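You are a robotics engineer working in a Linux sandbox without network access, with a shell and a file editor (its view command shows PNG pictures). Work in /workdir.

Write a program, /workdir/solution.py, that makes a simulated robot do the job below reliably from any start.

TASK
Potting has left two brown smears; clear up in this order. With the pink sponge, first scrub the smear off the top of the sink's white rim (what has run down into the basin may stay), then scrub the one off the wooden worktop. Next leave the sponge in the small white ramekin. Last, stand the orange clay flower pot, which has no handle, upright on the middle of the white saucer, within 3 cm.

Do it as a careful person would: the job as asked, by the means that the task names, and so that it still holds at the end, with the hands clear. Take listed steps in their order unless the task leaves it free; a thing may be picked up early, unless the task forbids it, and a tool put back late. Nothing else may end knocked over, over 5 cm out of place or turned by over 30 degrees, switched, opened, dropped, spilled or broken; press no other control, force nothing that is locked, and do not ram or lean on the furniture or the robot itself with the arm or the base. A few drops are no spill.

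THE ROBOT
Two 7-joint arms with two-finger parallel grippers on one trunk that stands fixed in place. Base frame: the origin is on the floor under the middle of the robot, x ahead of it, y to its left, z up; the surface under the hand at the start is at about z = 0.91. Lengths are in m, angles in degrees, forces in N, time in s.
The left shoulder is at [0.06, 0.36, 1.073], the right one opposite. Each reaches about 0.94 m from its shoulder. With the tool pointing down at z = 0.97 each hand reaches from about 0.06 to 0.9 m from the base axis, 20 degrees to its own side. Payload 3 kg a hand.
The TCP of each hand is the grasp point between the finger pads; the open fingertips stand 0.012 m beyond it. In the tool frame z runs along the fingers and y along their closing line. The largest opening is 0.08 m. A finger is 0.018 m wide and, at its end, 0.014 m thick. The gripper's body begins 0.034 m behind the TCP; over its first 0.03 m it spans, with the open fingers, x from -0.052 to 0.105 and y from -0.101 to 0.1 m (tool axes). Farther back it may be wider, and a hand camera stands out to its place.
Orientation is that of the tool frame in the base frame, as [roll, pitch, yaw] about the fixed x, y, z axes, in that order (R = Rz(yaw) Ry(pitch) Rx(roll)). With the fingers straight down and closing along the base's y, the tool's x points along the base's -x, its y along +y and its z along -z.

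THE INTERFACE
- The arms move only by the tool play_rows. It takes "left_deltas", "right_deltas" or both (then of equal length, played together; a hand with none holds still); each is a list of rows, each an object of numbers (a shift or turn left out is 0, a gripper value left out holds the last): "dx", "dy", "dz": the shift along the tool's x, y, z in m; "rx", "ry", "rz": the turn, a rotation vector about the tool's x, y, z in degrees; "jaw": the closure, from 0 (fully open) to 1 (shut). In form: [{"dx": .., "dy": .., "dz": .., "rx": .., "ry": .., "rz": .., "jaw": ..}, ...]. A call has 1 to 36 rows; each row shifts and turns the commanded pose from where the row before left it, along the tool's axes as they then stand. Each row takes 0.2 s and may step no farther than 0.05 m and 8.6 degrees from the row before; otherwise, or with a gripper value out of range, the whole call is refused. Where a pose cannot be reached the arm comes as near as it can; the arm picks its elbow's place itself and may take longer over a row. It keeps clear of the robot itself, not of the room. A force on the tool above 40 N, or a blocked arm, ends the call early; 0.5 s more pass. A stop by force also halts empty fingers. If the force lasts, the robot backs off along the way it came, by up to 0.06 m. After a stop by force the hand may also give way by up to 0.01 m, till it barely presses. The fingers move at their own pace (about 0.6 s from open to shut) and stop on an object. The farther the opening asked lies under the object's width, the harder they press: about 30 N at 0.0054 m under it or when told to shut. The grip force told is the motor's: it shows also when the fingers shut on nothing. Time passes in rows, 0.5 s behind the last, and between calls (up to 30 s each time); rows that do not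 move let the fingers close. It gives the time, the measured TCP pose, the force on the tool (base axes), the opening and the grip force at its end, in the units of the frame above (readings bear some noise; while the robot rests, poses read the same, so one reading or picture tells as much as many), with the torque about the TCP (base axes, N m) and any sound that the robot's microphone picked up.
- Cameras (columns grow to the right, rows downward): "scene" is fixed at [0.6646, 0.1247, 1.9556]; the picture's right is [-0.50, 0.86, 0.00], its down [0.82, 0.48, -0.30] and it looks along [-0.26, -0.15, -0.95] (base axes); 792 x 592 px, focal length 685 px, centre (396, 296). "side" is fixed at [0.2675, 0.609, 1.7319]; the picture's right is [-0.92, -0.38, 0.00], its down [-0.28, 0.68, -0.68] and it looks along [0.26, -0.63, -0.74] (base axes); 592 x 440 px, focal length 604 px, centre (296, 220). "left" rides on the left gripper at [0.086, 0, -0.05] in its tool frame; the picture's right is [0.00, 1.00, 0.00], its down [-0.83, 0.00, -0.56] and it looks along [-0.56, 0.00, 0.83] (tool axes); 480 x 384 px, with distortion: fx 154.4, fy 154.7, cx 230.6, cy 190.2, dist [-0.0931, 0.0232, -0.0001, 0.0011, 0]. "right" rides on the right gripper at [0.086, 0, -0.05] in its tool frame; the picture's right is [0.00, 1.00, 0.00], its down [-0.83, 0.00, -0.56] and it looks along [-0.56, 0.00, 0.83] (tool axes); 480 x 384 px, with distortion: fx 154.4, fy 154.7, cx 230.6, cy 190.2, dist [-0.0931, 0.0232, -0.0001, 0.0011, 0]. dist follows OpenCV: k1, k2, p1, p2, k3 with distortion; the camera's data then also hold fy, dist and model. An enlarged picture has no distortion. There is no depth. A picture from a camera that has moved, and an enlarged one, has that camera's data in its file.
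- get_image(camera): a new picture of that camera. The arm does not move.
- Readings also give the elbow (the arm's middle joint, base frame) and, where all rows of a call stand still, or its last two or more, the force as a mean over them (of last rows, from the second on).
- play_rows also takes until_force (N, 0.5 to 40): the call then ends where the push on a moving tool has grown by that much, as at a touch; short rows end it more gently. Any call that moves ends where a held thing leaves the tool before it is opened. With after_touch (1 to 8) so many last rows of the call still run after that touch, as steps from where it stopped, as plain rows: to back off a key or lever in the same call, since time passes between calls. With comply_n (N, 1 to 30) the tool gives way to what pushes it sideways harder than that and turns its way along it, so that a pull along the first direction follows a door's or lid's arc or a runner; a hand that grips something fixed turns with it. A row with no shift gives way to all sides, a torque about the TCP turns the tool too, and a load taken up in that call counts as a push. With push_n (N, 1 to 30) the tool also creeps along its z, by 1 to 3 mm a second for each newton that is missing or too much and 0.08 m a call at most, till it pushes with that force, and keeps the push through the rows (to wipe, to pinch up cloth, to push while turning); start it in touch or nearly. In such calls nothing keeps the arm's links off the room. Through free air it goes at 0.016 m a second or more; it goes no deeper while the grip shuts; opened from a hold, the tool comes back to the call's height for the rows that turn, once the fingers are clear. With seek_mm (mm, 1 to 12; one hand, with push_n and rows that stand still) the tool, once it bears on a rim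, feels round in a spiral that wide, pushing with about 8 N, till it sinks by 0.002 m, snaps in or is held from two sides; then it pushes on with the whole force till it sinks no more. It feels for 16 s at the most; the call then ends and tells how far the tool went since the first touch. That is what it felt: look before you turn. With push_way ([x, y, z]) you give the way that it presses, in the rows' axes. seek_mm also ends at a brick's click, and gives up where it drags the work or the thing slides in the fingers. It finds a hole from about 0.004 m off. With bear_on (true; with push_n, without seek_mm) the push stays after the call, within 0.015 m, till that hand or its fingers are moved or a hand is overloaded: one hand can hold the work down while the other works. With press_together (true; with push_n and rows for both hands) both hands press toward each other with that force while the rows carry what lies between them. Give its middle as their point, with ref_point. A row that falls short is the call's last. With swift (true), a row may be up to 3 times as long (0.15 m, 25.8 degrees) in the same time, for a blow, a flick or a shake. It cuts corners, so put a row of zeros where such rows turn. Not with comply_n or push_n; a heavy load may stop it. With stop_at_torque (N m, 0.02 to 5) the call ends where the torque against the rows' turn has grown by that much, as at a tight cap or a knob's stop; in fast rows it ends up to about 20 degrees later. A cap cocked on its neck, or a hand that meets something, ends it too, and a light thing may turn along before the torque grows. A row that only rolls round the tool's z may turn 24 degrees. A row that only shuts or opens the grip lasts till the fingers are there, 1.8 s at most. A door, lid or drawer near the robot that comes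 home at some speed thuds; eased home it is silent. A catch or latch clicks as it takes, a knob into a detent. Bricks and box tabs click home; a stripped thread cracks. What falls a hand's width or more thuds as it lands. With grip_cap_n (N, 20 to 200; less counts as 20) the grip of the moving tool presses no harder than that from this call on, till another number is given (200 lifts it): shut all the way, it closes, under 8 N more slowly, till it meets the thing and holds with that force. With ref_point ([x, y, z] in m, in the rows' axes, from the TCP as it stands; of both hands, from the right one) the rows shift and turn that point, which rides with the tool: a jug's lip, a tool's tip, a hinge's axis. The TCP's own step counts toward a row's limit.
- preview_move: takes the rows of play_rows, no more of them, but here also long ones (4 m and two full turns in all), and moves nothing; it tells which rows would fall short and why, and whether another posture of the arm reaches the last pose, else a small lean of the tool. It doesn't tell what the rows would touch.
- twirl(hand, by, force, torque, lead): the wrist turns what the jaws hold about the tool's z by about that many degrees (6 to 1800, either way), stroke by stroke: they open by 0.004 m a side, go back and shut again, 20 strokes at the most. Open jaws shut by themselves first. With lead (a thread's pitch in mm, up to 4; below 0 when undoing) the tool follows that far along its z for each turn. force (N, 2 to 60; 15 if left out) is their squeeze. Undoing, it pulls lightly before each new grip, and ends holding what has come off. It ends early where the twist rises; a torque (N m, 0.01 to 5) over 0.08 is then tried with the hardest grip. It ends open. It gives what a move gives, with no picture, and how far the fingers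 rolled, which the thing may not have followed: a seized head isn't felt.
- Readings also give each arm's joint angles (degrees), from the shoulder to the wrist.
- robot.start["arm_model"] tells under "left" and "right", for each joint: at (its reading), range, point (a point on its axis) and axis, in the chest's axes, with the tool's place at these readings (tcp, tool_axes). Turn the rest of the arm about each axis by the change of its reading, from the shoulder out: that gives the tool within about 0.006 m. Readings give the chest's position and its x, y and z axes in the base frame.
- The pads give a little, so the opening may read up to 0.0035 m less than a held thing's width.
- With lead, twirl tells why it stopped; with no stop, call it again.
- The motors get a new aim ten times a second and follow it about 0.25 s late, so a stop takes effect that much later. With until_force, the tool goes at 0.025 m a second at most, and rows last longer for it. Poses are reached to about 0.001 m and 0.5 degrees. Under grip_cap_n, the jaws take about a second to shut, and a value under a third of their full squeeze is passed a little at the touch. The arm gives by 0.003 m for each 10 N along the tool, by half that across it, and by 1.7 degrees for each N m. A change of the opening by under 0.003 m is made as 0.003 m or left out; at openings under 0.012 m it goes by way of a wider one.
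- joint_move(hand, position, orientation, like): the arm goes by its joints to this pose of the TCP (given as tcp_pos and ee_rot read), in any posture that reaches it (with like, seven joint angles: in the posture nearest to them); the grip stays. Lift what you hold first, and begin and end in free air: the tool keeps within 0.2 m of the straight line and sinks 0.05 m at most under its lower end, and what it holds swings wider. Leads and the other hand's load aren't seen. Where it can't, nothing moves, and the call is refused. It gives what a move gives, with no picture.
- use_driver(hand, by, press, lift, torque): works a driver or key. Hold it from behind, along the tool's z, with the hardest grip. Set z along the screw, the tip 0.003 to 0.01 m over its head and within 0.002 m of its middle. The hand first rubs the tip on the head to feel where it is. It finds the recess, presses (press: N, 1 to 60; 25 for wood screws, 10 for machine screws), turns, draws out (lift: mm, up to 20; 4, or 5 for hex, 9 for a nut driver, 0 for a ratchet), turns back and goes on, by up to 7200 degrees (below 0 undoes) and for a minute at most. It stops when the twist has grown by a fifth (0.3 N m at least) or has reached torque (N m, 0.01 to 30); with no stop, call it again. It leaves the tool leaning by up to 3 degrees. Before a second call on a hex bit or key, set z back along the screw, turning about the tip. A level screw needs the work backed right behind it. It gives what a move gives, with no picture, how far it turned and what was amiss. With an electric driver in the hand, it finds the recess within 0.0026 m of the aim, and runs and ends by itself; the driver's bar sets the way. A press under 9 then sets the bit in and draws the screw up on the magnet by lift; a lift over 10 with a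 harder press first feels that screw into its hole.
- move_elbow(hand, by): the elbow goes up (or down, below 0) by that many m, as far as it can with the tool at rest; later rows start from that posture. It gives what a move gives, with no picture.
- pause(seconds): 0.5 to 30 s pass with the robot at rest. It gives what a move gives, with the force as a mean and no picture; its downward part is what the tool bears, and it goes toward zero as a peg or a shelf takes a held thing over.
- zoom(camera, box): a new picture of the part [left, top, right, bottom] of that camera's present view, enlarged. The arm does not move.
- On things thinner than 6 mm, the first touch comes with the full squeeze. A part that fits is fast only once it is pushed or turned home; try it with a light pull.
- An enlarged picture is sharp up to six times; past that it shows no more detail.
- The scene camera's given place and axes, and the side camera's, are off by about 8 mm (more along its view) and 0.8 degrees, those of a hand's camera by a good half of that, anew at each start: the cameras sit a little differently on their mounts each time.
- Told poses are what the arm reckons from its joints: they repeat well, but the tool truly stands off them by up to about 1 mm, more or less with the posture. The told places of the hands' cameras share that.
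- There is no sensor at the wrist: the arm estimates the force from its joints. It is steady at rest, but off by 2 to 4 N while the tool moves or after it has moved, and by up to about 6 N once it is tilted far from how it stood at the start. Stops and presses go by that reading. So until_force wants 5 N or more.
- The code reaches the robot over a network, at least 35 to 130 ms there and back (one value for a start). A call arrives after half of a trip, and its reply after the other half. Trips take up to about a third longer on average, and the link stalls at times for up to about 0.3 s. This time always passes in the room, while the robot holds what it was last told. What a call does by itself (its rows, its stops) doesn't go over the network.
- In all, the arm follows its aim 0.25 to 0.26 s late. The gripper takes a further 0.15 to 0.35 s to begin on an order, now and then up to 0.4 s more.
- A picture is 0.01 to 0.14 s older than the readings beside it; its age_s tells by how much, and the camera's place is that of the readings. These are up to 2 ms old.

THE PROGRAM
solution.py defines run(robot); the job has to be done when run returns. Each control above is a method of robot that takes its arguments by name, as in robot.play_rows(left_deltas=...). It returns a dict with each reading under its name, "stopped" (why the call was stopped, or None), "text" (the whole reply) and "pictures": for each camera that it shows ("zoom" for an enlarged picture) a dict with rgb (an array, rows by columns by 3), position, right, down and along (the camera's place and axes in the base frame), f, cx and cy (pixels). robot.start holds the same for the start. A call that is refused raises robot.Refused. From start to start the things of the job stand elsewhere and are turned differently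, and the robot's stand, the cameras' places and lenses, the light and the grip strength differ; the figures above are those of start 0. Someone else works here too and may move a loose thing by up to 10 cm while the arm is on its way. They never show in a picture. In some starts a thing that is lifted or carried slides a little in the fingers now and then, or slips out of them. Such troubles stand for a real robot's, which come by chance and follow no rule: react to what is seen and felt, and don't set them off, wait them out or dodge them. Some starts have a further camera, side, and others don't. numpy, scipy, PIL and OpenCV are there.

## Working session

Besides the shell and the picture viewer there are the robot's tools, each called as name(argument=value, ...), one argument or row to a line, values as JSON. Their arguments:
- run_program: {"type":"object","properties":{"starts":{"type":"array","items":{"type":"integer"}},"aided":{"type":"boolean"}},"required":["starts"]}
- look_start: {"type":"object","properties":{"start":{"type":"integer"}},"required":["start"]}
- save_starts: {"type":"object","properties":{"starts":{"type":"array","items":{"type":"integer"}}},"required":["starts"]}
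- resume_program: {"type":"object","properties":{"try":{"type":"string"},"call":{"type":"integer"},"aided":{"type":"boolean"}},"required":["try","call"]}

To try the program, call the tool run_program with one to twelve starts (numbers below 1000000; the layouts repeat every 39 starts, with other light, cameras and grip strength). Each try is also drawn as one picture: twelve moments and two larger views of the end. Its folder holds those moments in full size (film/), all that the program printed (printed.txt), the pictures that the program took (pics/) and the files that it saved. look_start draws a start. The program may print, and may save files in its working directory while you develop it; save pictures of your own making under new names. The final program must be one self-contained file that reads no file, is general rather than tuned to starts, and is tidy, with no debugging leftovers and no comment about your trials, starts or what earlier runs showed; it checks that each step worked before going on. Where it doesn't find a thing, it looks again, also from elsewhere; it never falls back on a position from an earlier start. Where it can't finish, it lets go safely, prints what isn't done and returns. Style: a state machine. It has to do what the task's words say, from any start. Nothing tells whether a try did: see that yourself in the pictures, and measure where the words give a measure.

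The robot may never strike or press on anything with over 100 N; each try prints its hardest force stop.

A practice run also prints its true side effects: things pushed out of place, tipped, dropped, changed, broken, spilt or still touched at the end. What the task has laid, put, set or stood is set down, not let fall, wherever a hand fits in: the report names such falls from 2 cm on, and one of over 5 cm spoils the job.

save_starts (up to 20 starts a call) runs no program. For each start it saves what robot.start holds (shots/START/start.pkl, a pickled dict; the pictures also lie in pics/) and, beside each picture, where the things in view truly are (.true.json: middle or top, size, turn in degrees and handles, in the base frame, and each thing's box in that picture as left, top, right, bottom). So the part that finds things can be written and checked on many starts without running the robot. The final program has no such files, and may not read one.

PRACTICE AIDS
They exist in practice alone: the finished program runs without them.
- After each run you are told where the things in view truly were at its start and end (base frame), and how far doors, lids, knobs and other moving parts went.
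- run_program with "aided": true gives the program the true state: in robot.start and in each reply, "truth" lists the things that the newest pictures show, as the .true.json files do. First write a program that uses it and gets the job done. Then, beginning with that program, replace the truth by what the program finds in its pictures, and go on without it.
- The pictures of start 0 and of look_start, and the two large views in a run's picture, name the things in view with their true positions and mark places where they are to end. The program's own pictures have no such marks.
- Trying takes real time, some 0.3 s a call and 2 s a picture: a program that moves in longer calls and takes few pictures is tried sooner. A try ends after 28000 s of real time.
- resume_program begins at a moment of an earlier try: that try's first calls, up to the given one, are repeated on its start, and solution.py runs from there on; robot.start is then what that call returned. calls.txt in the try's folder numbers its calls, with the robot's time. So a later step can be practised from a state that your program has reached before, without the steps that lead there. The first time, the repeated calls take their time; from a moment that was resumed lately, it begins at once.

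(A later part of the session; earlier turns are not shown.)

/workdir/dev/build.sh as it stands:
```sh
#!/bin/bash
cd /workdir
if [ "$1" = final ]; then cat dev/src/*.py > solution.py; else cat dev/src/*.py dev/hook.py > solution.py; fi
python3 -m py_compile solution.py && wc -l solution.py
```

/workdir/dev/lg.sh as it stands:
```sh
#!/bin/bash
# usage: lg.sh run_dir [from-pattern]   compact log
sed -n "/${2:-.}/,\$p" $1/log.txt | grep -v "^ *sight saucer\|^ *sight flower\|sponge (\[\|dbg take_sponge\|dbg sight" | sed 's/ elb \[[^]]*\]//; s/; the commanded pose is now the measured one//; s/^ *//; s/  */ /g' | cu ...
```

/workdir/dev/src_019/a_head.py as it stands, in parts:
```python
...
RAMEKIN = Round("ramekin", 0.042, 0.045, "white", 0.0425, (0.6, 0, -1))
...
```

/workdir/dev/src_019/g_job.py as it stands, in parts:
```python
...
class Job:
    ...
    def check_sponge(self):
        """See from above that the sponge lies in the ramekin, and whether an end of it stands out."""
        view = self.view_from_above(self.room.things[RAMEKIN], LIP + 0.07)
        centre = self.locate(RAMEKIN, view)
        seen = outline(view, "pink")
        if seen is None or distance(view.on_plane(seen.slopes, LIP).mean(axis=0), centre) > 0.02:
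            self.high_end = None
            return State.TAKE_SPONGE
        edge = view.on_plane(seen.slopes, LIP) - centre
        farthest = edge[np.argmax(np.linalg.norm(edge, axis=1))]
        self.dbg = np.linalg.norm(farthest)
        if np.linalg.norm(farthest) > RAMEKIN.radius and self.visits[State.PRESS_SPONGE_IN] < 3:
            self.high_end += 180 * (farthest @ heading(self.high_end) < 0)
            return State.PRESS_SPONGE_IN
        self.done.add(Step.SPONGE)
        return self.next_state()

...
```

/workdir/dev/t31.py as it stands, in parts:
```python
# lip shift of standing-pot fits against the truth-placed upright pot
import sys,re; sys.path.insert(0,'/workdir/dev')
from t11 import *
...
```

View /workdir/view/v.png

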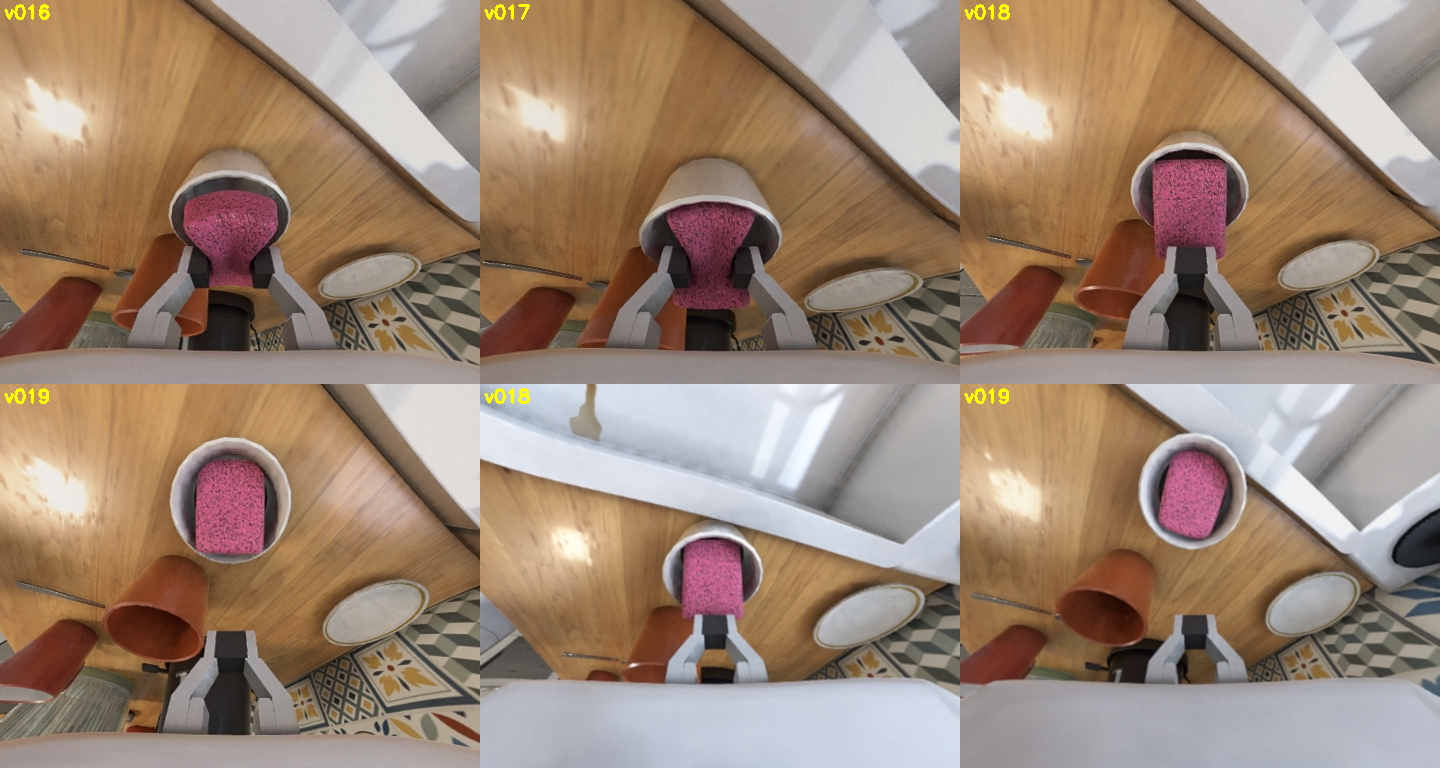

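```bash
cd /workdir; python3 - <<'E'
import sys; sys.path.insert(0,'/workdir/dev'); from ed import *
sub('g_job.py','if np.linalg.norm(farthest) > RAMEKIN.radius and','if np.linalg.norm(farthest) > RAMEKIN.radius - 0.005 and')
E
grep -n "RAMEKIN.radius - 0.005" dev/src/g_job.py; dev/build.sh; grep -h "dbg vacated" runs/0{16,18,19,20,21}*/log.txt | sed 's/.*vacated//' | sort | uniq -c | sort -k3,4 | awk '{printf "%s x%s; ", $2 $3 $4, $1}'
```

```text
514:        if np.linalg.norm(farthest) > RAMEKIN.radius - 0.005 and self.visits[State.PRESS_SPONGE_IN] < 3:
1552 solution.py
('ramekin',0.03) x7; ('ramekin',0.04) x2; ('saucer',0.04) x5; ('saucer',0.05) x1; ('ramekin',0.05) x2; ('ramekin',0.06) x2; ('ramekin',0.07) x3; ('ramekin',0.08) x2; ('ramekin',0.09) x5; ('saucer',0.1) x1; ('ramekin',0.1) x4; ('ramekin',0.12) x2; ('saucer',0.14) x1; ('ramekin',0.14) x2; ('ramekin',0.16) x2; ('ramekin',0.18) x1; ('ramekin',0.2) x1; ('saucer',0.27) x1; ('ramekin',0.43) x1; ('ramekin',0.98) x1; ('ramekin',1.0) x1; ('flowerpot',0.03) x5; ('flowerpot',0.04) x4; ('flowerpot',0.05) x1; ('flowerpot',0.06) x6; ('flowerpot',0.07) x2; ('flowerpot',0.08) x1; ('flowerpot',0.09) x2; ('flowerpot',0.1) x1; ('flowerpot',0.58) x1; ('flowerpot',0.79) x1; 
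```

run_program(
  starts=[64,65,66,67,68,69,70,71,72,73,74,75],
)

```text
start 64: the program ran to its end; ended at 182 s after 130 calls; force stops 0; side effects: none; picture: runs/022_start64/film.png
truly, at the start (base frame, m): pink sponge middle [0.43, -0.07, 0.923]; ramekin middle [0.531, -0.06, 0.933], turned 164.0 degrees; flower pot middle [0.463, -0.232, 0.95], turned -95.0 degrees; saucer middle [0.736, -0.116, 0.92], turned 17.0 degrees; kettle lid middle [0.655, -0.387, 1.125], turned to -0.0 degrees (shut 0.0, open 82.0); kettle switch middle [0.546, -0.402, 0.948], turned to 0.0 degrees (shut 0.0, open 14.0); red mug middle [0.406, -0.447, 0.956], turned -70.0 degrees; kettle middle [0.645, -0.413, 1.024], turned -110.0 degrees; long spoon middle [0.41, -0.33, 0.913], turned -82.0 degrees; tap spout middle [0.762, 0.295, 1.175], turned to 0.0 degrees (shut -50.0, open 50.0); kettle base middle [0.656, -0.383, 0.921], turned -110.0 degrees; salad spinner lid middle [0.439, -0.69, 1.051], turned to -0.0 degrees (shut 0.0, open 100.0); salad spinner basket middle [0.44, -0.69, 0.968], turned to -0.0 degrees (shut 0.0, open 360.0); salad spinner middle [0.446, -0.698, 0.98], turned -90.0 degrees; kettle plug middle [0.871, -0.5, 1.114], turned -90.0 degrees; cold tap middle [0.83, 0.224, 0.97], turned to 0.0 degrees (shut 0.0, open 90.0)
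truly, at the end (base frame, m): pink sponge middle [0.531, -0.061, 0.934]; ramekin middle [0.531, -0.06, 0.933], turned 163.0 degrees; flower pot middle [0.738, -0.116, 0.959], turned -92.0 degrees; saucer middle [0.736, -0.116, 0.92], turned 16.0 degrees; kettle lid middle [0.655, -0.387, 1.125], turned to -0.0 degrees (shut 0.0, open 82.0); long spoon middle [0.41, -0.33, 0.913], turned -82.0 degrees; red mug middle [0.406, -0.447, 0.956], turned -70.0 degrees; kettle switch middle [0.546, -0.402, 0.948], turned to 0.0 degrees (shut 0.0, open 14.0); kettle middle [0.645, -0.413, 1.024], turned -110.0 degrees; kettle base middle [0.656, -0.383, 0.921], turned -110.0 degrees
truly, parts that move: kettle lid turns from 0 (shut) to 82 (open) degrees: -0 at the start, -0 to -0 on the way, -0 at the end; kettle switch turns from 0 (shut) to 14 (open) degrees: 0 at the start, 0 to 0 on the way, 0 at the end; tap spout turns from -50 (shut) to 50 (open) degrees: 0 at the start, 0 to 0 on the way, 0 at the end; salad spinner lid turns from 0 (shut) to 100 (open) degrees: -0 at the start, -0 to -0 on the way, -0 at the end; salad spinner basket turns from 0 (shut) to 360 (open) degrees: -0 at the start, -0 to -0 on the way, -0 at the end; cold tap turns from 0 (shut) to 90 (open) degrees: 0 at the start, 0 to 0 on the way, 0 at the end; kettle socket switch turns from -9 (shut) to 9 (open) degrees: 9 at the start, 9 to 9 on the way, 9 at the end
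done ['POT', 'RIM', 'SPONGE', 'WORKTOP'] visits {} cpu 7

start 65: the program ran to its end; ended at 196 s after 157 calls; force stops 0; side effects: none; picture: runs/022_start65/film.png
truly, at the start (base frame, m): pink sponge middle [0.38, 0.03, 0.923]; ramekin middle [0.469, 0.01, 0.933], turned -95.0 degrees; flower pot middle [0.4, -0.12, 0.95], turned -1.0 degrees; saucer middle [0.709, -0.071, 0.92], turned 178.0 degrees; kettle lid middle [0.605, -0.287, 1.125], turned to -0.0 degrees (shut 0.0, open 82.0); tap spout middle [0.712, 0.395, 1.175], turned to 0.0 degrees (shut -50.0, open 50.0); kettle middle [0.595, -0.313, 1.024], turned -110.0 degrees; kettle plug middle [0.821, -0.4, 1.114], turned -90.0 degrees; kettle socket switch middle [0.829, -0.426, 1.149], turned to 9.0 degrees (shut -9.0, open 9.0); kettle switch middle [0.496, -0.302, 0.948], turned to 0.0 degrees (shut 0.0, open 14.0); cold tap middle [0.78, 0.324, 0.97], turned to 0.0 degrees (shut 0.0, open 90.0); vinegar cruet middle [0.913, 0.27, 1.085], turned -90.0 degrees; fox planter middle [0.893, 0.137, 1.068], turned -90.0 degrees; kettle base middle [0.606, -0.283, 0.921], turned -110.0 degrees; sink plug middle [0.78, 0.17, 0.947], turned -90.0 degrees; sugar canister lid middle [0.74, -0.56, 1.055], turned -90.0 degrees
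truly, at the end (base frame, m): pink sponge middle [0.468, 0.012, 0.933]; ramekin middle [0.468, 0.012, 0.933], turned -95.0 degrees; flower pot middle [0.708, -0.071, 0.959], turned -2.0 degrees; saucer middle [0.709, -0.072, 0.92], turned 178.0 degrees; kettle lid middle [0.605, -0.287, 1.125], turned to -0.0 degrees (shut 0.0, open 82.0); red mug middle [0.356, -0.348, 0.956], turned -70.0 degrees; kettle switch middle [0.496, -0.302, 0.948], turned to 0.0 degrees (shut 0.0, open 14.0); long spoon middle [0.36, -0.23, 0.913], turned -82.0 degrees; kettle middle [0.595, -0.313, 1.024], turned -110.0 degrees; kettle base middle [0.606, -0.283, 0.921], turned -110.0 degrees; tap spout middle [0.712, 0.395, 1.175], turned to 0.0 degrees (shut -50.0, open 50.0); salad spinner lid middle [0.388, -0.59, 1.051], turned to -0.0 degrees (shut 0.0, open 100.0)
truly, parts that move: kettle lid turns from 0 (shut) to 82 (open) degrees: -0 at the start, -0 to -0 on the way, -0 at the end; tap spout turns from -50 (shut) to 50 (open) degrees: 0 at the start, 0 to 0 on the way, 0 at the end; kettle socket switch turns from -9 (shut) to 9 (open) degrees: 9 at the start, 9 to 9 on the way, 9 at the end; kettle switch turns from 0 (shut) to 14 (open) degrees: 0 at the start, 0 to 0 on the way, 0 at the end; cold tap turns from 0 (shut) to 90 (open) degrees: 0 at the start, 0 to 0 on the way, 0 at the end; salad spinner lid turns from 0 (shut) to 100 (open) degrees: -0 at the start, -0 to -0 on the way, -0 at the end; salad spinner basket turns from 0 (shut) to 360 (open) degrees: -0 at the start, -0 to -0 on the way, -0 at the end
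done ['POT', 'RIM', 'SPONGE', 'WORKTOP'] visits {'TAKE_SPONGE': 3} cpu 7

start 66: the program ran to its end; ended at 180 s after 125 calls; force stops 0; side effects: none; picture: runs/022_start66/film.png
truly, at the start (base frame, m): pink sponge middle [0.43, -0.07, 0.923]; ramekin middle [0.54, -0.042, 0.933], turned -20.0 degrees; flower pot middle [0.477, -0.201, 0.95], turned -14.0 degrees; saucer middle [0.756, -0.073, 0.92], turned -96.0 degrees; kettle lid middle [0.655, -0.387, 1.125], turned to -0.0 degrees (shut 0.0, open 82.0); tap spout middle [0.762, 0.295, 1.175], turned to 0.0 degrees (shut -50.0, open 50.0); kettle middle [0.645, -0.413, 1.024], turned -110.0 degrees; kettle switch middle [0.546, -0.402, 0.948], turned to 0.0 degrees (shut 0.0, open 14.0); red mug middle [0.406, -0.448, 0.956], turned -70.0 degrees; long spoon middle [0.41, -0.33, 0.913], turned -82.0 degrees; kettle base middle [0.656, -0.383, 0.921], turned -110.0 degrees; cold tap middle [0.83, 0.224, 0.97], turned to 0.0 degrees (shut 0.0, open 90.0); salad spinner lid middle [0.438, -0.69, 1.051], turned to -0.0 degrees (shut 0.0, open 100.0); kettle plug middle [0.871, -0.5, 1.114], turned -90.0 degrees; sink plug middle [0.83, 0.07, 0.947], turned -90.0 degrees; vinegar cruet middle [0.963, 0.17, 1.085], turned -90.0 degrees
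truly, at the end (base frame, m): pink sponge middle [0.541, -0.043, 0.934]; ramekin middle [0.541, -0.042, 0.933], turned -20.0 degrees; flower pot middle [0.755, -0.072, 0.959], turned -4.0 degrees; saucer middle [0.756, -0.073, 0.92], turned -96.0 degrees; kettle lid middle [0.655, -0.387, 1.125], turned to -0.0 degrees (shut 0.0, open 82.0); long spoon middle [0.41, -0.33, 0.913], turned -82.0 degrees; red mug middle [0.406, -0.448, 0.956], turned -70.0 degrees; kettle switch middle [0.546, -0.402, 0.948], turned to 0.0 degrees (shut 0.0, open 14.0); kettle middle [0.645, -0.413, 1.024], turned -110.0 degrees; kettle base middle [0.656, -0.383, 0.921], turned -110.0 degrees
truly, parts that move: kettle lid turns from 0 (shut) to 82 (open) degrees: -0 at the start, -0 to -0 on the way, -0 at the end; tap spout turns from -50 (shut) to 50 (open) degrees: 0 at the start, 0 to 0 on the way, 0 at the end; kettle switch turns from 0 (shut) to 14 (open) degrees: 0 at the start, 0 to 0 on the way, 0 at the end; cold tap turns from 0 (shut) to 90 (open) degrees: 0 at the start, 0 to 0 on the way, 0 at the end; salad spinner lid turns from 0 (shut) to 100 (open) degrees: -0 at the start, -0 to -0 on the way, -0 at the end; kettle socket switch turns from -9 (shut) to 9 (open) degrees: 9 at the start, 9 to 9 on the way, 9 at the end; salad spinner basket turns from 0 (shut) to 360 (open) degrees: -0 at the start, -0 to -0 on the way, -0 at the end; hot tap turns from 0 (shut) to 90 (open) degrees: 0 at the start, 0 to 0 on the way, 0 at the end
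done ['POT', 'RIM', 'SPONGE', 'WORKTOP'] visits {} cpu 6

start 67: the program ran to its end; ended at 194 s after 137 calls; force stops 0; side effects: none; picture: runs/022_start67/film.png
truly, at the start (base frame, m): pink sponge middle [0.43, -0.07, 0.923]; ramekin middle [0.529, -0.078, 0.933], turned -104.0 degrees; flower pot middle [0.59, -0.193, 0.95], turned 177.0 degrees; saucer middle [0.823, -0.141, 0.92], turned -87.0 degrees; kettle lid middle [0.655, -0.387, 1.125], turned to -0.0 degrees (shut 0.0, open 82.0); kettle middle [0.645, -0.413, 1.024], turned -110.0 degrees; kettle switch middle [0.546, -0.402, 0.948], turned to 0.0 degrees (shut 0.0, open 14.0); kettle base middle [0.656, -0.383, 0.921], turned -110.0 degrees; red mug middle [0.406, -0.447, 0.956], turned -70.0 degrees; kettle plug middle [0.871, -0.5, 1.114], turned -90.0 degrees; kettle socket switch middle [0.879, -0.526, 1.149], turned to 9.0 degrees (shut -9.0, open 9.0); long spoon middle [0.41, -0.33, 0.913], turned -82.0 degrees; salad spinner lid middle [0.439, -0.69, 1.051], turned to -0.0 degrees (shut 0.0, open 100.0); kettle cord middle [0.837, -0.481, 0.963]; sugar canister lid middle [0.79, -0.66, 1.055], turned -90.0 degrees; salad spinner basket middle [0.44, -0.69, 0.968], turned to -0.0 degrees (shut 0.0, open 360.0)
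truly, at the end (base frame, m): pink sponge middle [0.583, -0.066, 0.933]; ramekin middle [0.583, -0.065, 0.933], turned -106.0 degrees; flower pot middle [0.822, -0.14, 0.959], turned -174.0 degrees; saucer middle [0.823, -0.141, 0.92], turned -87.0 degrees; kettle lid middle [0.655, -0.387, 1.125], turned to -0.0 degrees (shut 0.0, open 82.0); long spoon middle [0.41, -0.33, 0.913], turned -82.0 degrees; red mug middle [0.406, -0.447, 0.956], turned -70.0 degrees; kettle switch middle [0.546, -0.402, 0.948], turned to 0.0 degrees (shut 0.0, open 14.0); kettle middle [0.645, -0.413, 1.024], turned -110.0 degrees; kettle base middle [0.656, -0.383, 0.921], turned -110.0 degrees
truly, parts that move: kettle lid turns from 0 (shut) to 82 (open) degrees: -0 at the start, -0 to -0 on the way, -0 at the end; kettle switch turns from 0 (shut) to 14 (open) degrees: 0 at the start, 0 to 0 on the way, 0 at the end; kettle socket switch turns from -9 (shut) to 9 (open) degrees: 9 at the start, 9 to 9 on the way, 9 at the end; salad spinner lid turns from 0 (shut) to 100 (open) degrees: -0 at the start, -0 to -0 on the way, -0 at the end; salad spinner basket turns from 0 (shut) to 360 (open) degrees: -0 at the start, -0 to -0 on the way, -0 at the end; tap spout turns from -50 (shut) to 50 (open) degrees: 0 at the start, 0 to 0 on the way, 0 at the end; cold tap turns from 0 (shut) to 90 (open) degrees: 0 at the start, 0 to 0 on the way, 0 at the end
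done ['POT', 'RIM', 'SPONGE', 'WORKTOP'] visits {'TAKE_SPONGE': 2} cpu 7

start 68: the program ran to its end; ended at 174 s after 125 calls; force stops 0; side effects: none; picture: runs/022_start68/film.png
truly, at the start (base frame, m): pink sponge middle [0.43, -0.02, 0.923]; ramekin middle [0.555, 0.006, 0.933], turned 49.0 degrees; flower pot middle [0.515, -0.121, 0.95], turned -97.0 degrees; saucer middle [0.758, -0.045, 0.92], turned -176.0 degrees; kettle lid middle [0.655, -0.337, 1.125], turned to -0.0 degrees (shut 0.0, open 82.0); kettle middle [0.645, -0.363, 1.024], turned -110.0 degrees; kettle switch middle [0.546, -0.352, 0.948], turned to 0.0 degrees (shut 0.0, open 14.0); red mug middle [0.406, -0.397, 0.956], turned -70.0 degrees; kettle base middle [0.656, -0.333, 0.921], turned -110.0 degrees; long spoon middle [0.41, -0.28, 0.913], turned -82.0 degrees; tap spout middle [0.762, 0.345, 1.175], turned to 0.0 degrees (shut -50.0, open 50.0); salad spinner lid middle [0.439, -0.64, 1.051], turned to -0.0 degrees (shut 0.0, open 100.0); kettle plug middle [0.871, -0.45, 1.114], turned -90.0 degrees; kettle socket switch middle [0.879, -0.476, 1.149], turned to 9.0 degrees (shut -9.0, open 9.0); kettle cord middle [0.837, -0.431, 0.963]; salad spinner basket middle [0.44, -0.64, 0.968], turned to -0.0 degrees (shut 0.0, open 360.0)
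truly, at the end (base frame, m): pink sponge middle [0.556, 0.006, 0.934]; ramekin middle [0.555, 0.007, 0.933], turned 49.0 degrees; flower pot middle [0.757, -0.044, 0.959], turned -93.0 degrees; saucer middle [0.758, -0.045, 0.92], turned -176.0 degrees; kettle lid middle [0.655, -0.337, 1.125], turned to -0.0 degrees (shut 0.0, open 82.0); long spoon middle [0.41, -0.28, 0.913], turned -82.0 degrees; red mug middle [0.406, -0.397, 0.956], turned -70.0 degrees; kettle switch middle [0.546, -0.352, 0.948], turned to 0.0 degrees (shut 0.0, open 14.0); kettle middle [0.645, -0.363, 1.024], turned -110.0 degrees; kettle base middle [0.656, -0.333, 0.921], turned -110.0 degrees
truly, parts that move: kettle lid turns from 0 (shut) to 82 (open) degrees: -0 at the start, -0 to -0 on the way, -0 at the end; kettle switch turns from 0 (shut) to 14 (open) degrees: 0 at the start, 0 to 0 on the way, 0 at the end; tap spout turns from -50 (shut) to 50 (open) degrees: 0 at the start, 0 to 0 on the way, 0 at the end; salad spinner lid turns from 0 (shut) to 100 (open) degrees: -0 at the start, -0 to -0 on the way, -0 at the end; kettle socket switch turns from -9 (shut) to 9 (open) degrees: 9 at the start, 9 to 9 on the way, 9 at the end; salad spinner basket turns from 0 (shut) to 360 (open) degrees: -0 at the start, -0 to -0 on the way, -0 at the end; cold tap turns from 0 (shut) to 90 (open) degrees: 0 at the start, 0 to 0 on the way, 0 at the end
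done ['POT', 'RIM', 'SPONGE', 'WORKTOP'] visits {} cpu 7

start 69: the program ran to its end; ended at 238 s after 204 calls; force stops 0; side effects: none; picture: runs/022_start69/film.png
truly, at the start (base frame, m): pink sponge middle [0.38, -0.12, 0.923]; ramekin middle [0.46, -0.118, 0.933], turned -91.0 degrees; flower pot middle [0.403, -0.237, 0.95], turned 83.0 degrees; saucer middle [0.679, -0.23, 0.92], turned -92.0 degrees; kettle lid middle [0.605, -0.437, 1.125], turned to -0.0 degrees (shut 0.0, open 82.0); tap spout middle [0.712, 0.245, 1.175], turned to 0.0 degrees (shut -50.0, open 50.0); kettle middle [0.595, -0.463, 1.024], turned -110.0 degrees; kettle switch middle [0.496, -0.452, 0.948], turned to 0.0 degrees (shut 0.0, open 14.0); red mug middle [0.356, -0.498, 0.956], turned -70.0 degrees; long spoon middle [0.36, -0.38, 0.913], turned -82.0 degrees; salad spinner lid middle [0.388, -0.74, 1.051], turned to -0.0 degrees (shut 0.0, open 100.0); sink plug middle [0.78, 0.02, 0.947], turned -90.0 degrees; fox planter middle [0.893, -0.013, 1.068], turned -90.0 degrees; kettle base middle [0.606, -0.433, 0.921], turned -110.0 degrees; cold tap middle [0.78, 0.174, 0.97], turned to 0.0 degrees (shut 0.0, open 90.0); vinegar cruet middle [0.913, 0.12, 1.085], turned -90.0 degrees
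truly, at the end (base frame, m): pink sponge middle [0.461, -0.117, 0.933]; ramekin middle [0.46, -0.117, 0.933], turned -92.0 degrees; flower pot middle [0.678, -0.229, 0.959], turned 87.0 degrees; saucer middle [0.679, -0.23, 0.92], turned -92.0 degrees; kettle lid middle [0.605, -0.437, 1.125], turned to -0.0 degrees (shut 0.0, open 82.0); long spoon middle [0.36, -0.38, 0.913], turned -82.0 degrees; kettle switch middle [0.496, -0.452, 0.948], turned to 0.0 degrees (shut 0.0, open 14.0); red mug middle [0.356, -0.498, 0.956], turned -70.0 degrees; kettle middle [0.595, -0.463, 1.024], turned -110.0 degrees; kettle base middle [0.606, -0.433, 0.921], turned -110.0 degrees
truly, parts that move: kettle lid turns from 0 (shut) to 82 (open) degrees: -0 at the start, -0 to -0 on the way, -0 at the end; tap spout turns from -50 (shut) to 50 (open) degrees: 0 at the start, 0 to 0 on the way, 0 at the end; kettle switch turns from 0 (shut) to 14 (open) degrees: 0 at the start, 0 to 0 on the way, 0 at the end; salad spinner lid turns from 0 (shut) to 100 (open) degrees: -0 at the start, -0 to -0 on the way, -0 at the end; cold tap turns from 0 (shut) to 90 (open) degrees: 0 at the start, 0 to 0 on the way, 0 at the end; salad spinner basket turns from 0 (shut) to 360 (open) degrees: -0 at the start, -0 to -0 on the way, -0 at the end; kettle socket switch turns from -9 (shut) to 9 (open) degrees: 9 at the start, 9 to 9 on the way, 9 at the end; hot tap turns from 0 (shut) to 90 (open) degrees: 0 at the start, 0 to 0 on the way, 0 at the end
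done ['POT', 'RIM', 'SPONGE', 'WORKTOP'] visits {'TAKE_SPONGE': 3, 'RECOVER': 3, 'FIND_POT': 3, 'TAKE_POT': 2, 'LEAVE_SPONGE': 2, 'FIND_AGAIN': 2} cpu 8

start 70: the program ran to its end; ended at 186 s after 146 calls; force stops 0; side effects: none; picture: runs/022_start70/film.png
truly, at the start (base frame, m): pink sponge middle [0.43, -0.02, 0.923]; ramekin middle [0.527, -0.002, 0.933], turned -20.0 degrees; flower pot middle [0.53, -0.17, 0.95], turned -90.0 degrees; saucer middle [0.712, -0.097, 0.92], turned -62.0 degrees; kettle lid middle [0.655, -0.337, 1.125], turned to -0.0 degrees (shut 0.0, open 82.0); tap spout middle [0.762, 0.345, 1.175], turned to 0.0 degrees (shut -50.0, open 50.0); cold tap middle [0.83, 0.274, 0.97], turned to 0.0 degrees (shut 0.0, open 90.0); kettle middle [0.645, -0.363, 1.024], turned -110.0 degrees; sink plug middle [0.83, 0.12, 0.947], turned -90.0 degrees; fox planter middle [0.943, 0.087, 1.068], turned -90.0 degrees; vinegar cruet middle [0.963, 0.22, 1.085], turned -90.0 degrees; kettle switch middle [0.546, -0.352, 0.948], turned to 0.0 degrees (shut 0.0, open 14.0); kettle base middle [0.656, -0.333, 0.921], turned -110.0 degrees; hot tap middle [0.83, 0.416, 0.97], turned to 0.0 degrees (shut 0.0, open 90.0); kettle plug middle [0.871, -0.45, 1.114], turned -90.0 degrees; young spider plant middle [0.996, 0.33, 1.102], turned -90.0 degrees
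truly, at the end (base frame, m): pink sponge middle [0.604, -0.023, 0.934]; ramekin middle [0.604, -0.022, 0.933], turned -21.0 degrees; flower pot middle [0.711, -0.097, 0.959], turned -92.0 degrees; saucer middle [0.712, -0.097, 0.92], turned -62.0 degrees; kettle lid middle [0.655, -0.337, 1.125], turned to -0.0 degrees (shut 0.0, open 82.0); long spoon middle [0.41, -0.28, 0.913], turned -82.0 degrees; red mug middle [0.406, -0.397, 0.956], turned -70.0 degrees; kettle switch middle [0.546, -0.352, 0.948], turned to 0.0 degrees (shut 0.0, open 14.0); kettle middle [0.645, -0.363, 1.024], turned -110.0 degrees; kettle base middle [0.656, -0.333, 0.921], turned -110.0 degrees
truly, parts that move: kettle lid turns from 0 (shut) to 82 (open) degrees: -0 at the start, -0 to -0 on the way, -0 at the end; tap spout turns from -50 (shut) to 50 (open) degrees: 0 at the start, 0 to 0 on the way, 0 at the end; cold tap turns from 0 (shut) to 90 (open) degrees: 0 at the start, 0 to 0 on the way, 0 at the end; kettle switch turns from 0 (shut) to 14 (open) degrees: 0 at the start, 0 to 0 on the way, 0 at the end; hot tap turns from 0 (shut) to 90 (open) degrees: 0 at the start, 0 to 0 on the way, 0 at the end
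done ['POT', 'RIM', 'SPONGE', 'WORKTOP'] visits {'TAKE_SPONGE': 2, 'RECOVER': 2, 'STAND_POT': 2} cpu 7

start 71: the program ran to its end; ended at 171 s after 127 calls; force stops 0; side effects: none; picture: runs/022_start71/film.png
truly, at the start (base frame, m): pink sponge middle [0.38, -0.07, 0.923]; ramekin middle [0.557, -0.062, 0.933], turned 68.0 degrees; flower pot middle [0.477, -0.191, 0.95], turned -73.0 degrees; saucer middle [0.722, -0.11, 0.92], turned 119.0 degrees; kettle lid middle [0.605, -0.387, 1.125], turned to -0.0 degrees (shut 0.0, open 82.0); kettle middle [0.595, -0.413, 1.024], turned -110.0 degrees; kettle switch middle [0.496, -0.402, 0.948], turned to 0.0 degrees (shut 0.0, open 14.0); tap spout middle [0.712, 0.295, 1.175], turned to 0.0 degrees (shut -50.0, open 50.0); red mug middle [0.356, -0.448, 0.956], turned -70.0 degrees; kettle base middle [0.606, -0.383, 0.921], turned -110.0 degrees; long spoon middle [0.36, -0.33, 0.913], turned -82.0 degrees; kettle plug middle [0.821, -0.5, 1.114], turned -90.0 degrees; kettle socket switch middle [0.829, -0.526, 1.149], turned to 9.0 degrees (shut -9.0, open 9.0); salad spinner lid middle [0.388, -0.69, 1.051], turned to -0.0 degrees (shut 0.0, open 100.0); cold tap middle [0.78, 0.224, 0.97], turned to 0.0 degrees (shut 0.0, open 90.0); sink plug middle [0.78, 0.07, 0.947], turned -90.0 degrees
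truly, at the end (base frame, m): pink sponge middle [0.557, -0.062, 0.933]; ramekin middle [0.557, -0.061, 0.933], turned 67.0 degrees; flower pot middle [0.72, -0.11, 0.959], turned -70.0 degrees; saucer middle [0.722, -0.11, 0.92], turned 119.0 degrees; kettle lid middle [0.605, -0.387, 1.125], turned to -0.0 degrees (shut 0.0, open 82.0); long spoon middle [0.36, -0.33, 0.913], turned -82.0 degrees; kettle switch middle [0.496, -0.402, 0.948], turned to 0.0 degrees (shut 0.0, open 14.0); red mug middle [0.356, -0.448, 0.956], turned -70.0 degrees; kettle middle [0.595, -0.413, 1.024], turned -110.0 degrees; kettle base middle [0.606, -0.383, 0.921], turned -110.0 degrees; tap spout middle [0.712, 0.295, 1.175], turned to 0.0 degrees (shut -50.0, open 50.0)
truly, parts that move: kettle lid turns from 0 (shut) to 82 (open) degrees: -0 at the start, -0 to -0 on the way, -0 at the end; kettle switch turns from 0 (shut) to 14 (open) degrees: 0 at the start, 0 to 0 on the way, 0 at the end; tap spout turns from -50 (shut) to 50 (open) degrees: 0 at the start, 0 to 0 on the way, 0 at the end; kettle socket switch turns from -9 (shut) to 9 (open) degrees: 9 at the start, 9 to 9 on the way, 9 at the end; salad spinner lid turns from 0 (shut) to 100 (open) degrees: -0 at the start, -0 to -0 on the way, -0 at the end; cold tap turns from 0 (shut) to 90 (open) degrees: 0 at the start, 0 to 0 on the way, 0 at the end
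done ['POT', 'RIM', 'SPONGE', 'WORKTOP'] visits {} cpu 6

start 72: the program ran to its end; ended at 179 s after 125 calls; force stops 0; side effects: none; picture: runs/022_start72/film.png
truly, at the start (base frame, m): pink sponge middle [0.43, -0.02, 0.923]; ramekin middle [0.536, 0.001, 0.933], turned 117.0 degrees; flower pot middle [0.474, -0.135, 0.95], turned 120.0 degrees; saucer middle [0.744, -0.112, 0.92], turned -85.0 degrees; kettle lid middle [0.655, -0.337, 1.125], turned to -0.0 degrees (shut 0.0, open 82.0); kettle middle [0.645, -0.363, 1.024], turned -110.0 degrees; kettle switch middle [0.546, -0.352, 0.948], turned to 0.0 degrees (shut 0.0, open 14.0); kettle base middle [0.656, -0.333, 0.921], turned -110.0 degrees; kettle plug middle [0.871, -0.45, 1.114], turned -90.0 degrees; tap spout middle [0.762, 0.345, 1.175], turned to 0.0 degrees (shut -50.0, open 50.0); red mug middle [0.406, -0.397, 0.956], turned -70.0 degrees; kettle socket switch middle [0.879, -0.476, 1.149], turned to 9.0 degrees (shut -9.0, open 9.0); long spoon middle [0.41, -0.28, 0.913], turned -82.0 degrees; kettle cord middle [0.837, -0.431, 0.963]; sugar canister lid middle [0.79, -0.61, 1.055], turned -90.0 degrees; salad spinner lid middle [0.439, -0.64, 1.051], turned to -0.0 degrees (shut 0.0, open 100.0)
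truly, at the end (base frame, m): pink sponge middle [0.537, -0.001, 0.933]; ramekin middle [0.537, 0.0, 0.933], turned 116.0 degrees; flower pot middle [0.742, -0.111, 0.959], turned 130.0 degrees; saucer middle [0.744, -0.112, 0.92], turned -85.0 degrees; kettle lid middle [0.655, -0.337, 1.125], turned to -0.0 degrees (shut 0.0, open 82.0); long spoon middle [0.41, -0.28, 0.913], turned -82.0 degrees; red mug middle [0.406, -0.397, 0.956], turned -70.0 degrees; kettle switch middle [0.546, -0.352, 0.948], turned to 0.0 degrees (shut 0.0, open 14.0); kettle middle [0.645, -0.363, 1.024], turned -110.0 degrees; kettle base middle [0.656, -0.333, 0.921], turned -110.0 degrees
truly, parts that move: kettle lid turns from 0 (shut) to 82 (open) degrees: -0 at the start, -0 to -0 on the way, -0 at the end; kettle switch turns from 0 (shut) to 14 (open) degrees: 0 at the start, 0 to 0 on the way, 0 at the end; tap spout turns from -50 (shut) to 50 (open) degrees: 0 at the start, 0 to 0 on the way, 0 at the end; kettle socket switch turns from -9 (shut) to 9 (open) degrees: 9 at the start, 9 to 9 on the way, 9 at the end; salad spinner lid turns from 0 (shut) to 100 (open) degrees: -0 at the start, -0 to -0 on the way, -0 at the end; cold tap turns from 0 (shut) to 90 (open) degrees: 0 at the start, 0 to 0 on the way, 0 at the end; dishwasher power button slides from 0 (shut) to 2 (open) mm: -0 at the start, -0 to -0 on the way, -0 at the end
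done ['POT', 'RIM', 'SPONGE', 'WORKTOP'] visits {} cpu 6

start 73: the program ran to its end; ended at 173 s after 124 calls; force stops 0; side effects: none; picture: runs/022_start73/film.png
truly, at the start (base frame, m): pink sponge middle [0.48, -0.02, 0.923]; ramekin middle [0.654, 0.004, 0.933], turned -126.0 degrees; flower pot middle [0.56, -0.159, 0.95], turned -91.0 degrees; saucer middle [0.836, -0.046, 0.92], turned 152.0 degrees; kettle lid middle [0.705, -0.337, 1.125], turned to -0.0 degrees (shut 0.0, open 82.0); kettle middle [0.695, -0.363, 1.024], turned -110.0 degrees; kettle switch middle [0.596, -0.352, 0.948], turned to 0.0 degrees (shut 0.0, open 14.0); red mug middle [0.456, -0.397, 0.956], turned -70.0 degrees; kettle base middle [0.706, -0.333, 0.921], turned -110.0 degrees; long spoon middle [0.46, -0.28, 0.913], turned -82.0 degrees; kettle plug middle [0.921, -0.45, 1.114], turned -90.0 degrees; kettle socket switch middle [0.929, -0.476, 1.149], turned to 9.0 degrees (shut -9.0, open 9.0); tap spout middle [0.812, 0.345, 1.175], turned to 0.0 degrees (shut -50.0, open 50.0); salad spinner lid middle [0.489, -0.64, 1.051], turned to -0.0 degrees (shut 0.0, open 100.0); kettle cord middle [0.887, -0.431, 0.963]; sugar canister lid middle [0.84, -0.61, 1.055], turned -90.0 degrees
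truly, at the end (base frame, m): pink sponge middle [0.654, 0.005, 0.934]; ramekin middle [0.654, 0.005, 0.933], turned -127.0 degrees; flower pot middle [0.837, -0.045, 0.959], turned -82.0 degrees; saucer middle [0.836, -0.046, 0.92], turned 152.0 degrees; long spoon middle [0.46, -0.28, 0.913], turned -82.0 degrees; red mug middle [0.456, -0.397, 0.956], turned -70.0 degrees; kettle lid middle [0.705, -0.337, 1.125], turned to -0.0 degrees (shut 0.0, open 82.0); kettle switch middle [0.596, -0.352, 0.948], turned to 0.0 degrees (shut 0.0, open 14.0); kettle middle [0.695, -0.363, 1.024], turned -110.0 degrees
truly, parts that move: kettle lid turns from 0 (shut) to 82 (open) degrees: -0 at the start, -0 to -0 on the way, -0 at the end; kettle switch turns from 0 (shut) to 14 (open) degrees: 0 at the start, 0 to 0 on the way, 0 at the end; kettle socket switch turns from -9 (shut) to 9 (open) degrees: 9 at the start, 9 to 9 on the way, 9 at the end; tap spout turns from -50 (shut) to 50 (open) degrees: 0 at the start, 0 to 0 on the way, 0 at the end; salad spinner lid turns from 0 (shut) to 100 (open) degrees: -0 at the start, -0 to -0 on the way, -0 at the end; salad spinner basket turns from 0 (shut) to 360 (open) degrees: -0 at the start, -0 to -0 on the way, -0 at the end; cold tap turns from 0 (shut) to 90 (open) degrees: 0 at the start, 0 to 0 on the way, 0 at the end
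done ['POT', 'RIM', 'SPONGE', 'WORKTOP'] visits {} cpu 6

start 74: the program ran to its end; ended at 183 s after 135 calls; force stops 0; side effects: none; picture: runs/022_start74/film.png
truly, at the start (base frame, m): pink sponge middle [0.38, 0.03, 0.923]; ramekin middle [0.496, 0.047, 0.933], turned 65.0 degrees; flower pot middle [0.449, -0.091, 0.95], turned 125.0 degrees; saucer middle [0.759, -0.025, 0.92], turned 37.0 degrees; kettle lid middle [0.605, -0.287, 1.125], turned to -0.0 degrees (shut 0.0, open 82.0); kettle middle [0.595, -0.313, 1.024], turned -110.0 degrees; tap spout middle [0.712, 0.395, 1.175], turned to 0.0 degrees (shut -50.0, open 50.0); kettle plug middle [0.821, -0.4, 1.114], turned -90.0 degrees; kettle socket switch middle [0.829, -0.426, 1.149], turned to 9.0 degrees (shut -9.0, open 9.0); kettle switch middle [0.496, -0.302, 0.948], turned to 0.0 degrees (shut 0.0, open 14.0); kettle base middle [0.606, -0.283, 0.921], turned -110.0 degrees; kettle cord middle [0.787, -0.381, 0.963]; sugar canister lid middle [0.74, -0.56, 1.055], turned -90.0 degrees; red mug middle [0.356, -0.347, 0.956], turned -70.0 degrees; cold tap middle [0.78, 0.324, 0.97], turned to 0.0 degrees (shut 0.0, open 90.0); sugar canister middle [0.74, -0.56, 0.975], turned -90.0 degrees
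truly, at the end (base frame, m): pink sponge middle [0.496, 0.047, 0.934]; ramekin middle [0.496, 0.048, 0.933], turned 65.0 degrees; flower pot middle [0.758, -0.024, 0.959], turned 132.0 degrees; saucer middle [0.759, -0.025, 0.92], turned 37.0 degrees; kettle lid middle [0.605, -0.287, 1.125], turned to -0.0 degrees (shut 0.0, open 82.0); red mug middle [0.356, -0.347, 0.956], turned -70.0 degrees; kettle switch middle [0.496, -0.302, 0.948], turned to 0.0 degrees (shut 0.0, open 14.0); long spoon middle [0.36, -0.23, 0.913], turned -82.0 degrees; kettle middle [0.595, -0.313, 1.024], turned -110.0 degrees; kettle base middle [0.606, -0.283, 0.921], turned -110.0 degrees; tap spout middle [0.712, 0.395, 1.175], turned to 0.0 degrees (shut -50.0, open 50.0); salad spinner lid middle [0.389, -0.59, 1.051], turned to -0.0 degrees (shut 0.0, open 100.0)
truly, parts that move: kettle lid turns from 0 (shut) to 82 (open) degrees: -0 at the start, -0 to -0 on the way, -0 at the end; tap spout turns from -50 (shut) to 50 (open) degrees: 0 at the start, 0 to 0 on the way, 0 at the end; kettle socket switch turns from -9 (shut) to 9 (open) degrees: 9 at the start, 9 to 9 on the way, 9 at the end; kettle switch turns from 0 (shut) to 14 (open) degrees: 0 at the start, 0 to 0 on the way, 0 at the end; cold tap turns from 0 (shut) to 90 (open) degrees: 0 at the start, 0 to 0 on the way, 0 at the end; salad spinner lid turns from 0 (shut) to 100 (open) degrees: -0 at the start, -0 to -0 on the way, -0 at the end; salad spinner basket turns from 0 (shut) to 360 (open) degrees: -0 at the start, -0 to -0 on the way, -0 at the end
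done ['POT', 'RIM', 'SPONGE', 'WORKTOP'] visits {'STAND_POT': 2} cpu 7

start 75: the program ran to its end; ended at 175 s after 123 calls; force stops 0; side effects: none; picture: runs/022_start75/film.png
truly, at the start (base frame, m): pink sponge middle [0.38, -0.02, 0.923]; ramekin middle [0.483, 0.008, 0.933], turned 75.0 degrees; flower pot middle [0.513, -0.105, 0.95], turned 179.0 degrees; saucer middle [0.751, -0.059, 0.92], turned -28.0 degrees; kettle lid middle [0.605, -0.337, 1.125], turned to -0.0 degrees (shut 0.0, open 82.0); tap spout middle [0.712, 0.345, 1.175], turned to 0.0 degrees (shut -50.0, open 50.0); kettle middle [0.595, -0.363, 1.024], turned -110.0 degrees; kettle switch middle [0.496, -0.352, 0.948], turned to 0.0 degrees (shut 0.0, open 14.0); red mug middle [0.356, -0.397, 0.956], turned -70.0 degrees; long spoon middle [0.36, -0.28, 0.913], turned -82.0 degrees; kettle base middle [0.606, -0.333, 0.921], turned -110.0 degrees; cold tap middle [0.78, 0.274, 0.97], turned to 0.0 degrees (shut 0.0, open 90.0); salad spinner lid middle [0.389, -0.64, 1.051], turned to -0.0 degrees (shut 0.0, open 100.0); sink plug middle [0.78, 0.12, 0.947], turned -90.0 degrees; kettle plug middle [0.821, -0.45, 1.114], turned -90.0 degrees; hand soap pump middle [0.741, 0.545, 1.083], slid to -0.0 (shut 0.0, open 0.016)
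truly, at the end (base frame, m): pink sponge middle [0.483, 0.006, 0.935]; ramekin middle [0.483, 0.007, 0.933], turned 76.0 degrees; flower pot middle [0.753, -0.059, 0.959], turned 179.0 degrees; saucer middle [0.752, -0.06, 0.92], turned -28.0 degrees; kettle lid middle [0.605, -0.337, 1.125], turned to -0.0 degrees (shut 0.0, open 82.0); long spoon middle [0.36, -0.28, 0.913], turned -82.0 degrees; kettle switch middle [0.496, -0.352, 0.948], turned to 0.0 degrees (shut 0.0, open 14.0); red mug middle [0.356, -0.397, 0.956], turned -70.0 degrees; kettle middle [0.595, -0.363, 1.024], turned -110.0 degrees; kettle base middle [0.606, -0.333, 0.921], turned -110.0 degrees; tap spout middle [0.712, 0.345, 1.175], turned to 0.0 degrees (shut -50.0, open 50.0)
truly, parts that move: kettle lid turns from 0 (shut) to 82 (open) degrees: -0 at the start, -0 to -0 on the way, -0 at the end; tap spout turns from -50 (shut) to 50 (open) degrees: 0 at the start, 0 to 0 on the way, 0 at the end; kettle switch turns from 0 (shut) to 14 (open) degrees: 0 at the start, 0 to 0 on the way, 0 at the end; cold tap turns from 0 (shut) to 90 (open) degrees: 0 at the start, 0 to 0 on the way, 0 at the end; salad spinner lid turns from 0 (shut) to 100 (open) degrees: -0 at the start, -0 to -0 on the way, -0 at the end; hand soap pump slides from 0 (shut) to 16 (open) mm: -0 at the start, -0 to -0 on the way, -0 at the end; kettle socket switch turns from -9 (shut) to 9 (open) degrees: 9 at the start, 9 to 9 on the way, 9 at the end
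done ['POT', 'RIM', 'SPONGE', 'WORKTOP'] visits {} cpu 6
```

```bash
cd /workdir; for s in 65 69 70 74; do echo == $s; grep -v "pic\|sight\|sponge (\|dbg [cntrw]\|done:" runs/022_start$s/log.txt | cut -c1-130 | sed 's/^ *//' | tr '\n' '|'; echo; done; dev/lg.sh runs/022_start65 TAKE_SPONGE | sed -n 1,24p
```

```text
== 65
0.0 CLEAR_THE_WAY|3.3 SURVEY|20.3 TAKE_SPONGE|STOP stopped in row 3 (right hand): the held thing left the tool; the commanded pose is now the measured one [ 0.3808  0.|38.8 LAY_SPONGE_DOWN|46.2 TAKE_SPONGE|dbg vacated ('ramekin', 0.19)|48.5   setback: the ramekin has left its place|48.5 RECOVER|49.9 FIND_AGAIN|51.9 TAKE_SPONGE|69.2 SCRUB_RIM|97.8 SCRUB_WORKTOP|121.4 LEAVE_SPONGE|135.0 PRESS_SPONGE_IN|144.7 CHECK_SPONGE|146.5 FIND_POT|151.0 TAKE_POT|163.3 STAND_POT|STOP stopped in row 11 (right hand): the force on the tool changed by as much as was asked; the commanded pose now lies o|184.2 CHECK_POT|190.8   the pot stands 2 mm off the saucer's middle|
== 69
0.0 CLEAR_THE_WAY|4.7 SURVEY|22.2 TAKE_SPONGE|dbg vacated ('flower pot', 0.04)|dbg vacated ('ramekin', 0.11)|29.1   setback: there is no room for the hand|29.1 RECOVER|30.8 FIND_POT|dbg vacated ('flower pot', 0.04)|dbg vacated ('ramekin', 0.11)|34.6 TAKE_POT|45.9 SET_POT_ASIDE|STOP stopped in row 14 (right hand): the force on the tool changed by as much as was asked; the commanded pose now lies o|63.2 TAKE_SPONGE|STOP stopped in row 2 (right hand): the held thing left the tool; the commanded pose is now the measured one [ 0.3798 -0.|78.0 LAY_SPONGE_DOWN|84.8 TAKE_SPONGE|98.0 SCRUB_RIM|121.8 SCRUB_WORKTOP|158.2 LEAVE_SPONGE|dbg vacated ('ramekin', 0.54)|164.2   setback: the ramekin has left its place|164.2 RECOVER|165.2 FIND_AGAIN|169.2 LEAVE_SPONGE|180.8 PRESS_SPONGE_IN|190.5 CHECK_SPONGE|192.4 FIND_POT|dbg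 vacated ('flower pot', 0.26)|196.0   setback: the flower pot has left its place|196.0 RECOVER|197.5 FIND_AGAIN|198.7 FIND_POT|201.4 TAKE_POT|214.6 STAND_POT|STOP stopped in row 11 (right hand): the force on the tool changed by as much as was asked; the commanded pose now lies o|230.6 CHECK_POT|dbg vacated ('saucer', 0.09)|233.4   the pot stands 1 mm off the saucer's middle|
== 70
0.0 CLEAR_THE_WAY|4.0 SURVEY|21.0 TAKE_SPONGE|dbg vacated ('ramekin', 1.0)|32.5   setback: the ramekin has left its place|32.5 RECOVER|34.0 FIND_AGAIN|37.1 TAKE_SPONGE|50.8 SCRUB_RIM|75.0 SCRUB_WORKTOP|103.0 LEAVE_SPONGE|119.4 PRESS_SPONGE_IN|129.4 CHECK_SPONGE|131.3 FIND_POT|135.6 TAKE_POT|149.8 STAND_POT|152.9   setback: the pot has slid in the fingers|152.9 RECOVER|153.8 STAND_POT|STOP stopped in row 11 (right hand): the force on the tool changed by as much as was asked; the commanded pose now lies o|170.4 CHECK_POT|181.6   the pot stands 0 mm off the saucer's middle|
== 74
0.0 CLEAR_THE_WAY|4.0 SURVEY|21.3 TAKE_SPONGE|STOP stopped in row 4 (right hand): the held thing left the tool; the commanded pose is now the measured one [  0.3813   |43.6 SCRUB_RIM|STOP stopped in row 2 (right hand): the held thing left the tool; the commanded pose is now the measured one [  0.3112   |69.3 SCRUB_WORKTOP|STOP stopped in row 2 (right hand): the held thing left the tool; the commanded pose is now the measured one [  0.3036  -|103.6 LEAVE_SPONGE|118.7 PRESS_SPONGE_IN|128.9 CHECK_SPONGE|130.9 FIND_POT|135.3 TAKE_POT|148.7 STAND_POT|156.2   setback: the pot has slid in the fingers|156.2 RECOVER|157.2 STAND_POT|STOP stopped in row 12 (right hand): the force on the tool changed by as much as was asked; the commanded pose now lies o|175.4 CHECK_POT|177.4   the pot stands 2 mm off the saucer's middle|
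20.3 TAKE_SPONGE
pic 7 [0.439, -0.002, 1.04, -30.4, 0.1] op 0.08 gf 0.1 F [ 0.7 0.9 -1.1] 
pic 8 [0.382, 0.03, 0.967, -0.2, -0.1] op 0.08 gf 0.1 F [-0.3 0.8 -1.1] 
pic 9 [0.382, 0.031, 0.935, -0.701, 0.4] op 0.08 gf 0.1 F [-1.4 0.3 -0.3] 
STOP stopped in row 3 (right hand): the held thing left the tool [ 0.3808 0.0304 0.936 -0.7007 0.4 ] [-0.7 1. 0.9] 0.0479 4.4
pic 10 [0.38, 0.03, 0.95, -0.701, 0.4] op 0.0492 gf 2.7 F [ 0.3 -1.1 -1. ] 
38.8 LAY_SPONGE_DOWN
pic 11 [0.352, 0.034, 0.952, -30.798, 0.3] op 0.0492 gf 2.2 F [-1. 1.2 -1.6] 
dbg check_load 0.9883200795228628
46.2 TAKE_SPONGE
pic 12 [0.386, -0.023, 1.04, -60.5, 0.2] op 0.08 gf 0.1 F [-0.4 1.2 0.1] 
dbg vacated ('ramekin', 0.19)
48.5 setback: the ramekin has left its place
48.5 RECOVER
49.9 FIND_AGAIN
pic 13 [0.502, -0.047, 1.025, -60.2, -0.1] op 0.08 gf 0.0 F [0.4 0.7 1.1] 
sight ramekin ([0.4706, 0.0095], 'err', '')
51.9 TAKE_SPONGE
pic 14 [0.386, -0.025, 1.04, -60.4, -0.0] op 0.08 gf 0.1 F [-0.7 1.2 -0.7] 
pic 15 [0.354, 0.035, 0.966, 58.1, -0.2] op 0.058 gf 0.0 F [-0.2 0.4 -1.5] 
pic 16 [0.353, 0.035, 0.936, 58.098, 0.3] op 0.058 gf 0.3 F [0.2 2.2 0.2] 
pic 17 [0.353, 0.035, 0.95, 58.101, 0.3] op 0.0251 gf 4.5 F [-0.9 2.7 -1.4] 
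69.2 SCRUB_RIM
pic 18 [0.332, 0.114, 0.973, -90.299, -0.2] op 0.0249 gf 4.7 F [ 0.1 1.2 -1.2] 
```

```bash
cd /workdir; ls runs/022_start69/pics | grep scene | grep png | tr '\n' ' '; grep -n "scene" runs/022_start69/calls.txt | sed -n 25,60p | cut -c1-80 | tr '\n' '|'
```

```text
000_scene.png 018_scene.png 021_scene.png 023_scene.png 027_scene.png 028_scene.png 032_scene.png 035_scene.png 038_scene.png 042_scene.png 050_scene.png 059_scene.png 060_scene.png 063_scene.png 068_scene.png 071_scene.png 076_scene.png 079_scene.png 083_scene.png 086_scene.png 092_scene.png 095_scene.png 099_scene.png 102_scene.png 111_scene.png 112_scene.png 116_scene.png 127_scene.png 128_scene.png 131_scene.png 134_scene.png 135_scene.png 138_scene.png 139_scene.png 142_scene.png 145_scene.png 150_scene.png 154_scene.png 158_scene.png 161_scene.png 162_scene.png 166_scene.png 168_scene.png 171_scene.png 172_scene.png 176_scene.png 177_scene.png 181_scene.png 184_scene.png 187_scene.png 191_scene.png 201_scene.png 204_scene.png 207_scene.png 212_scene.png 215_scene.png 
```

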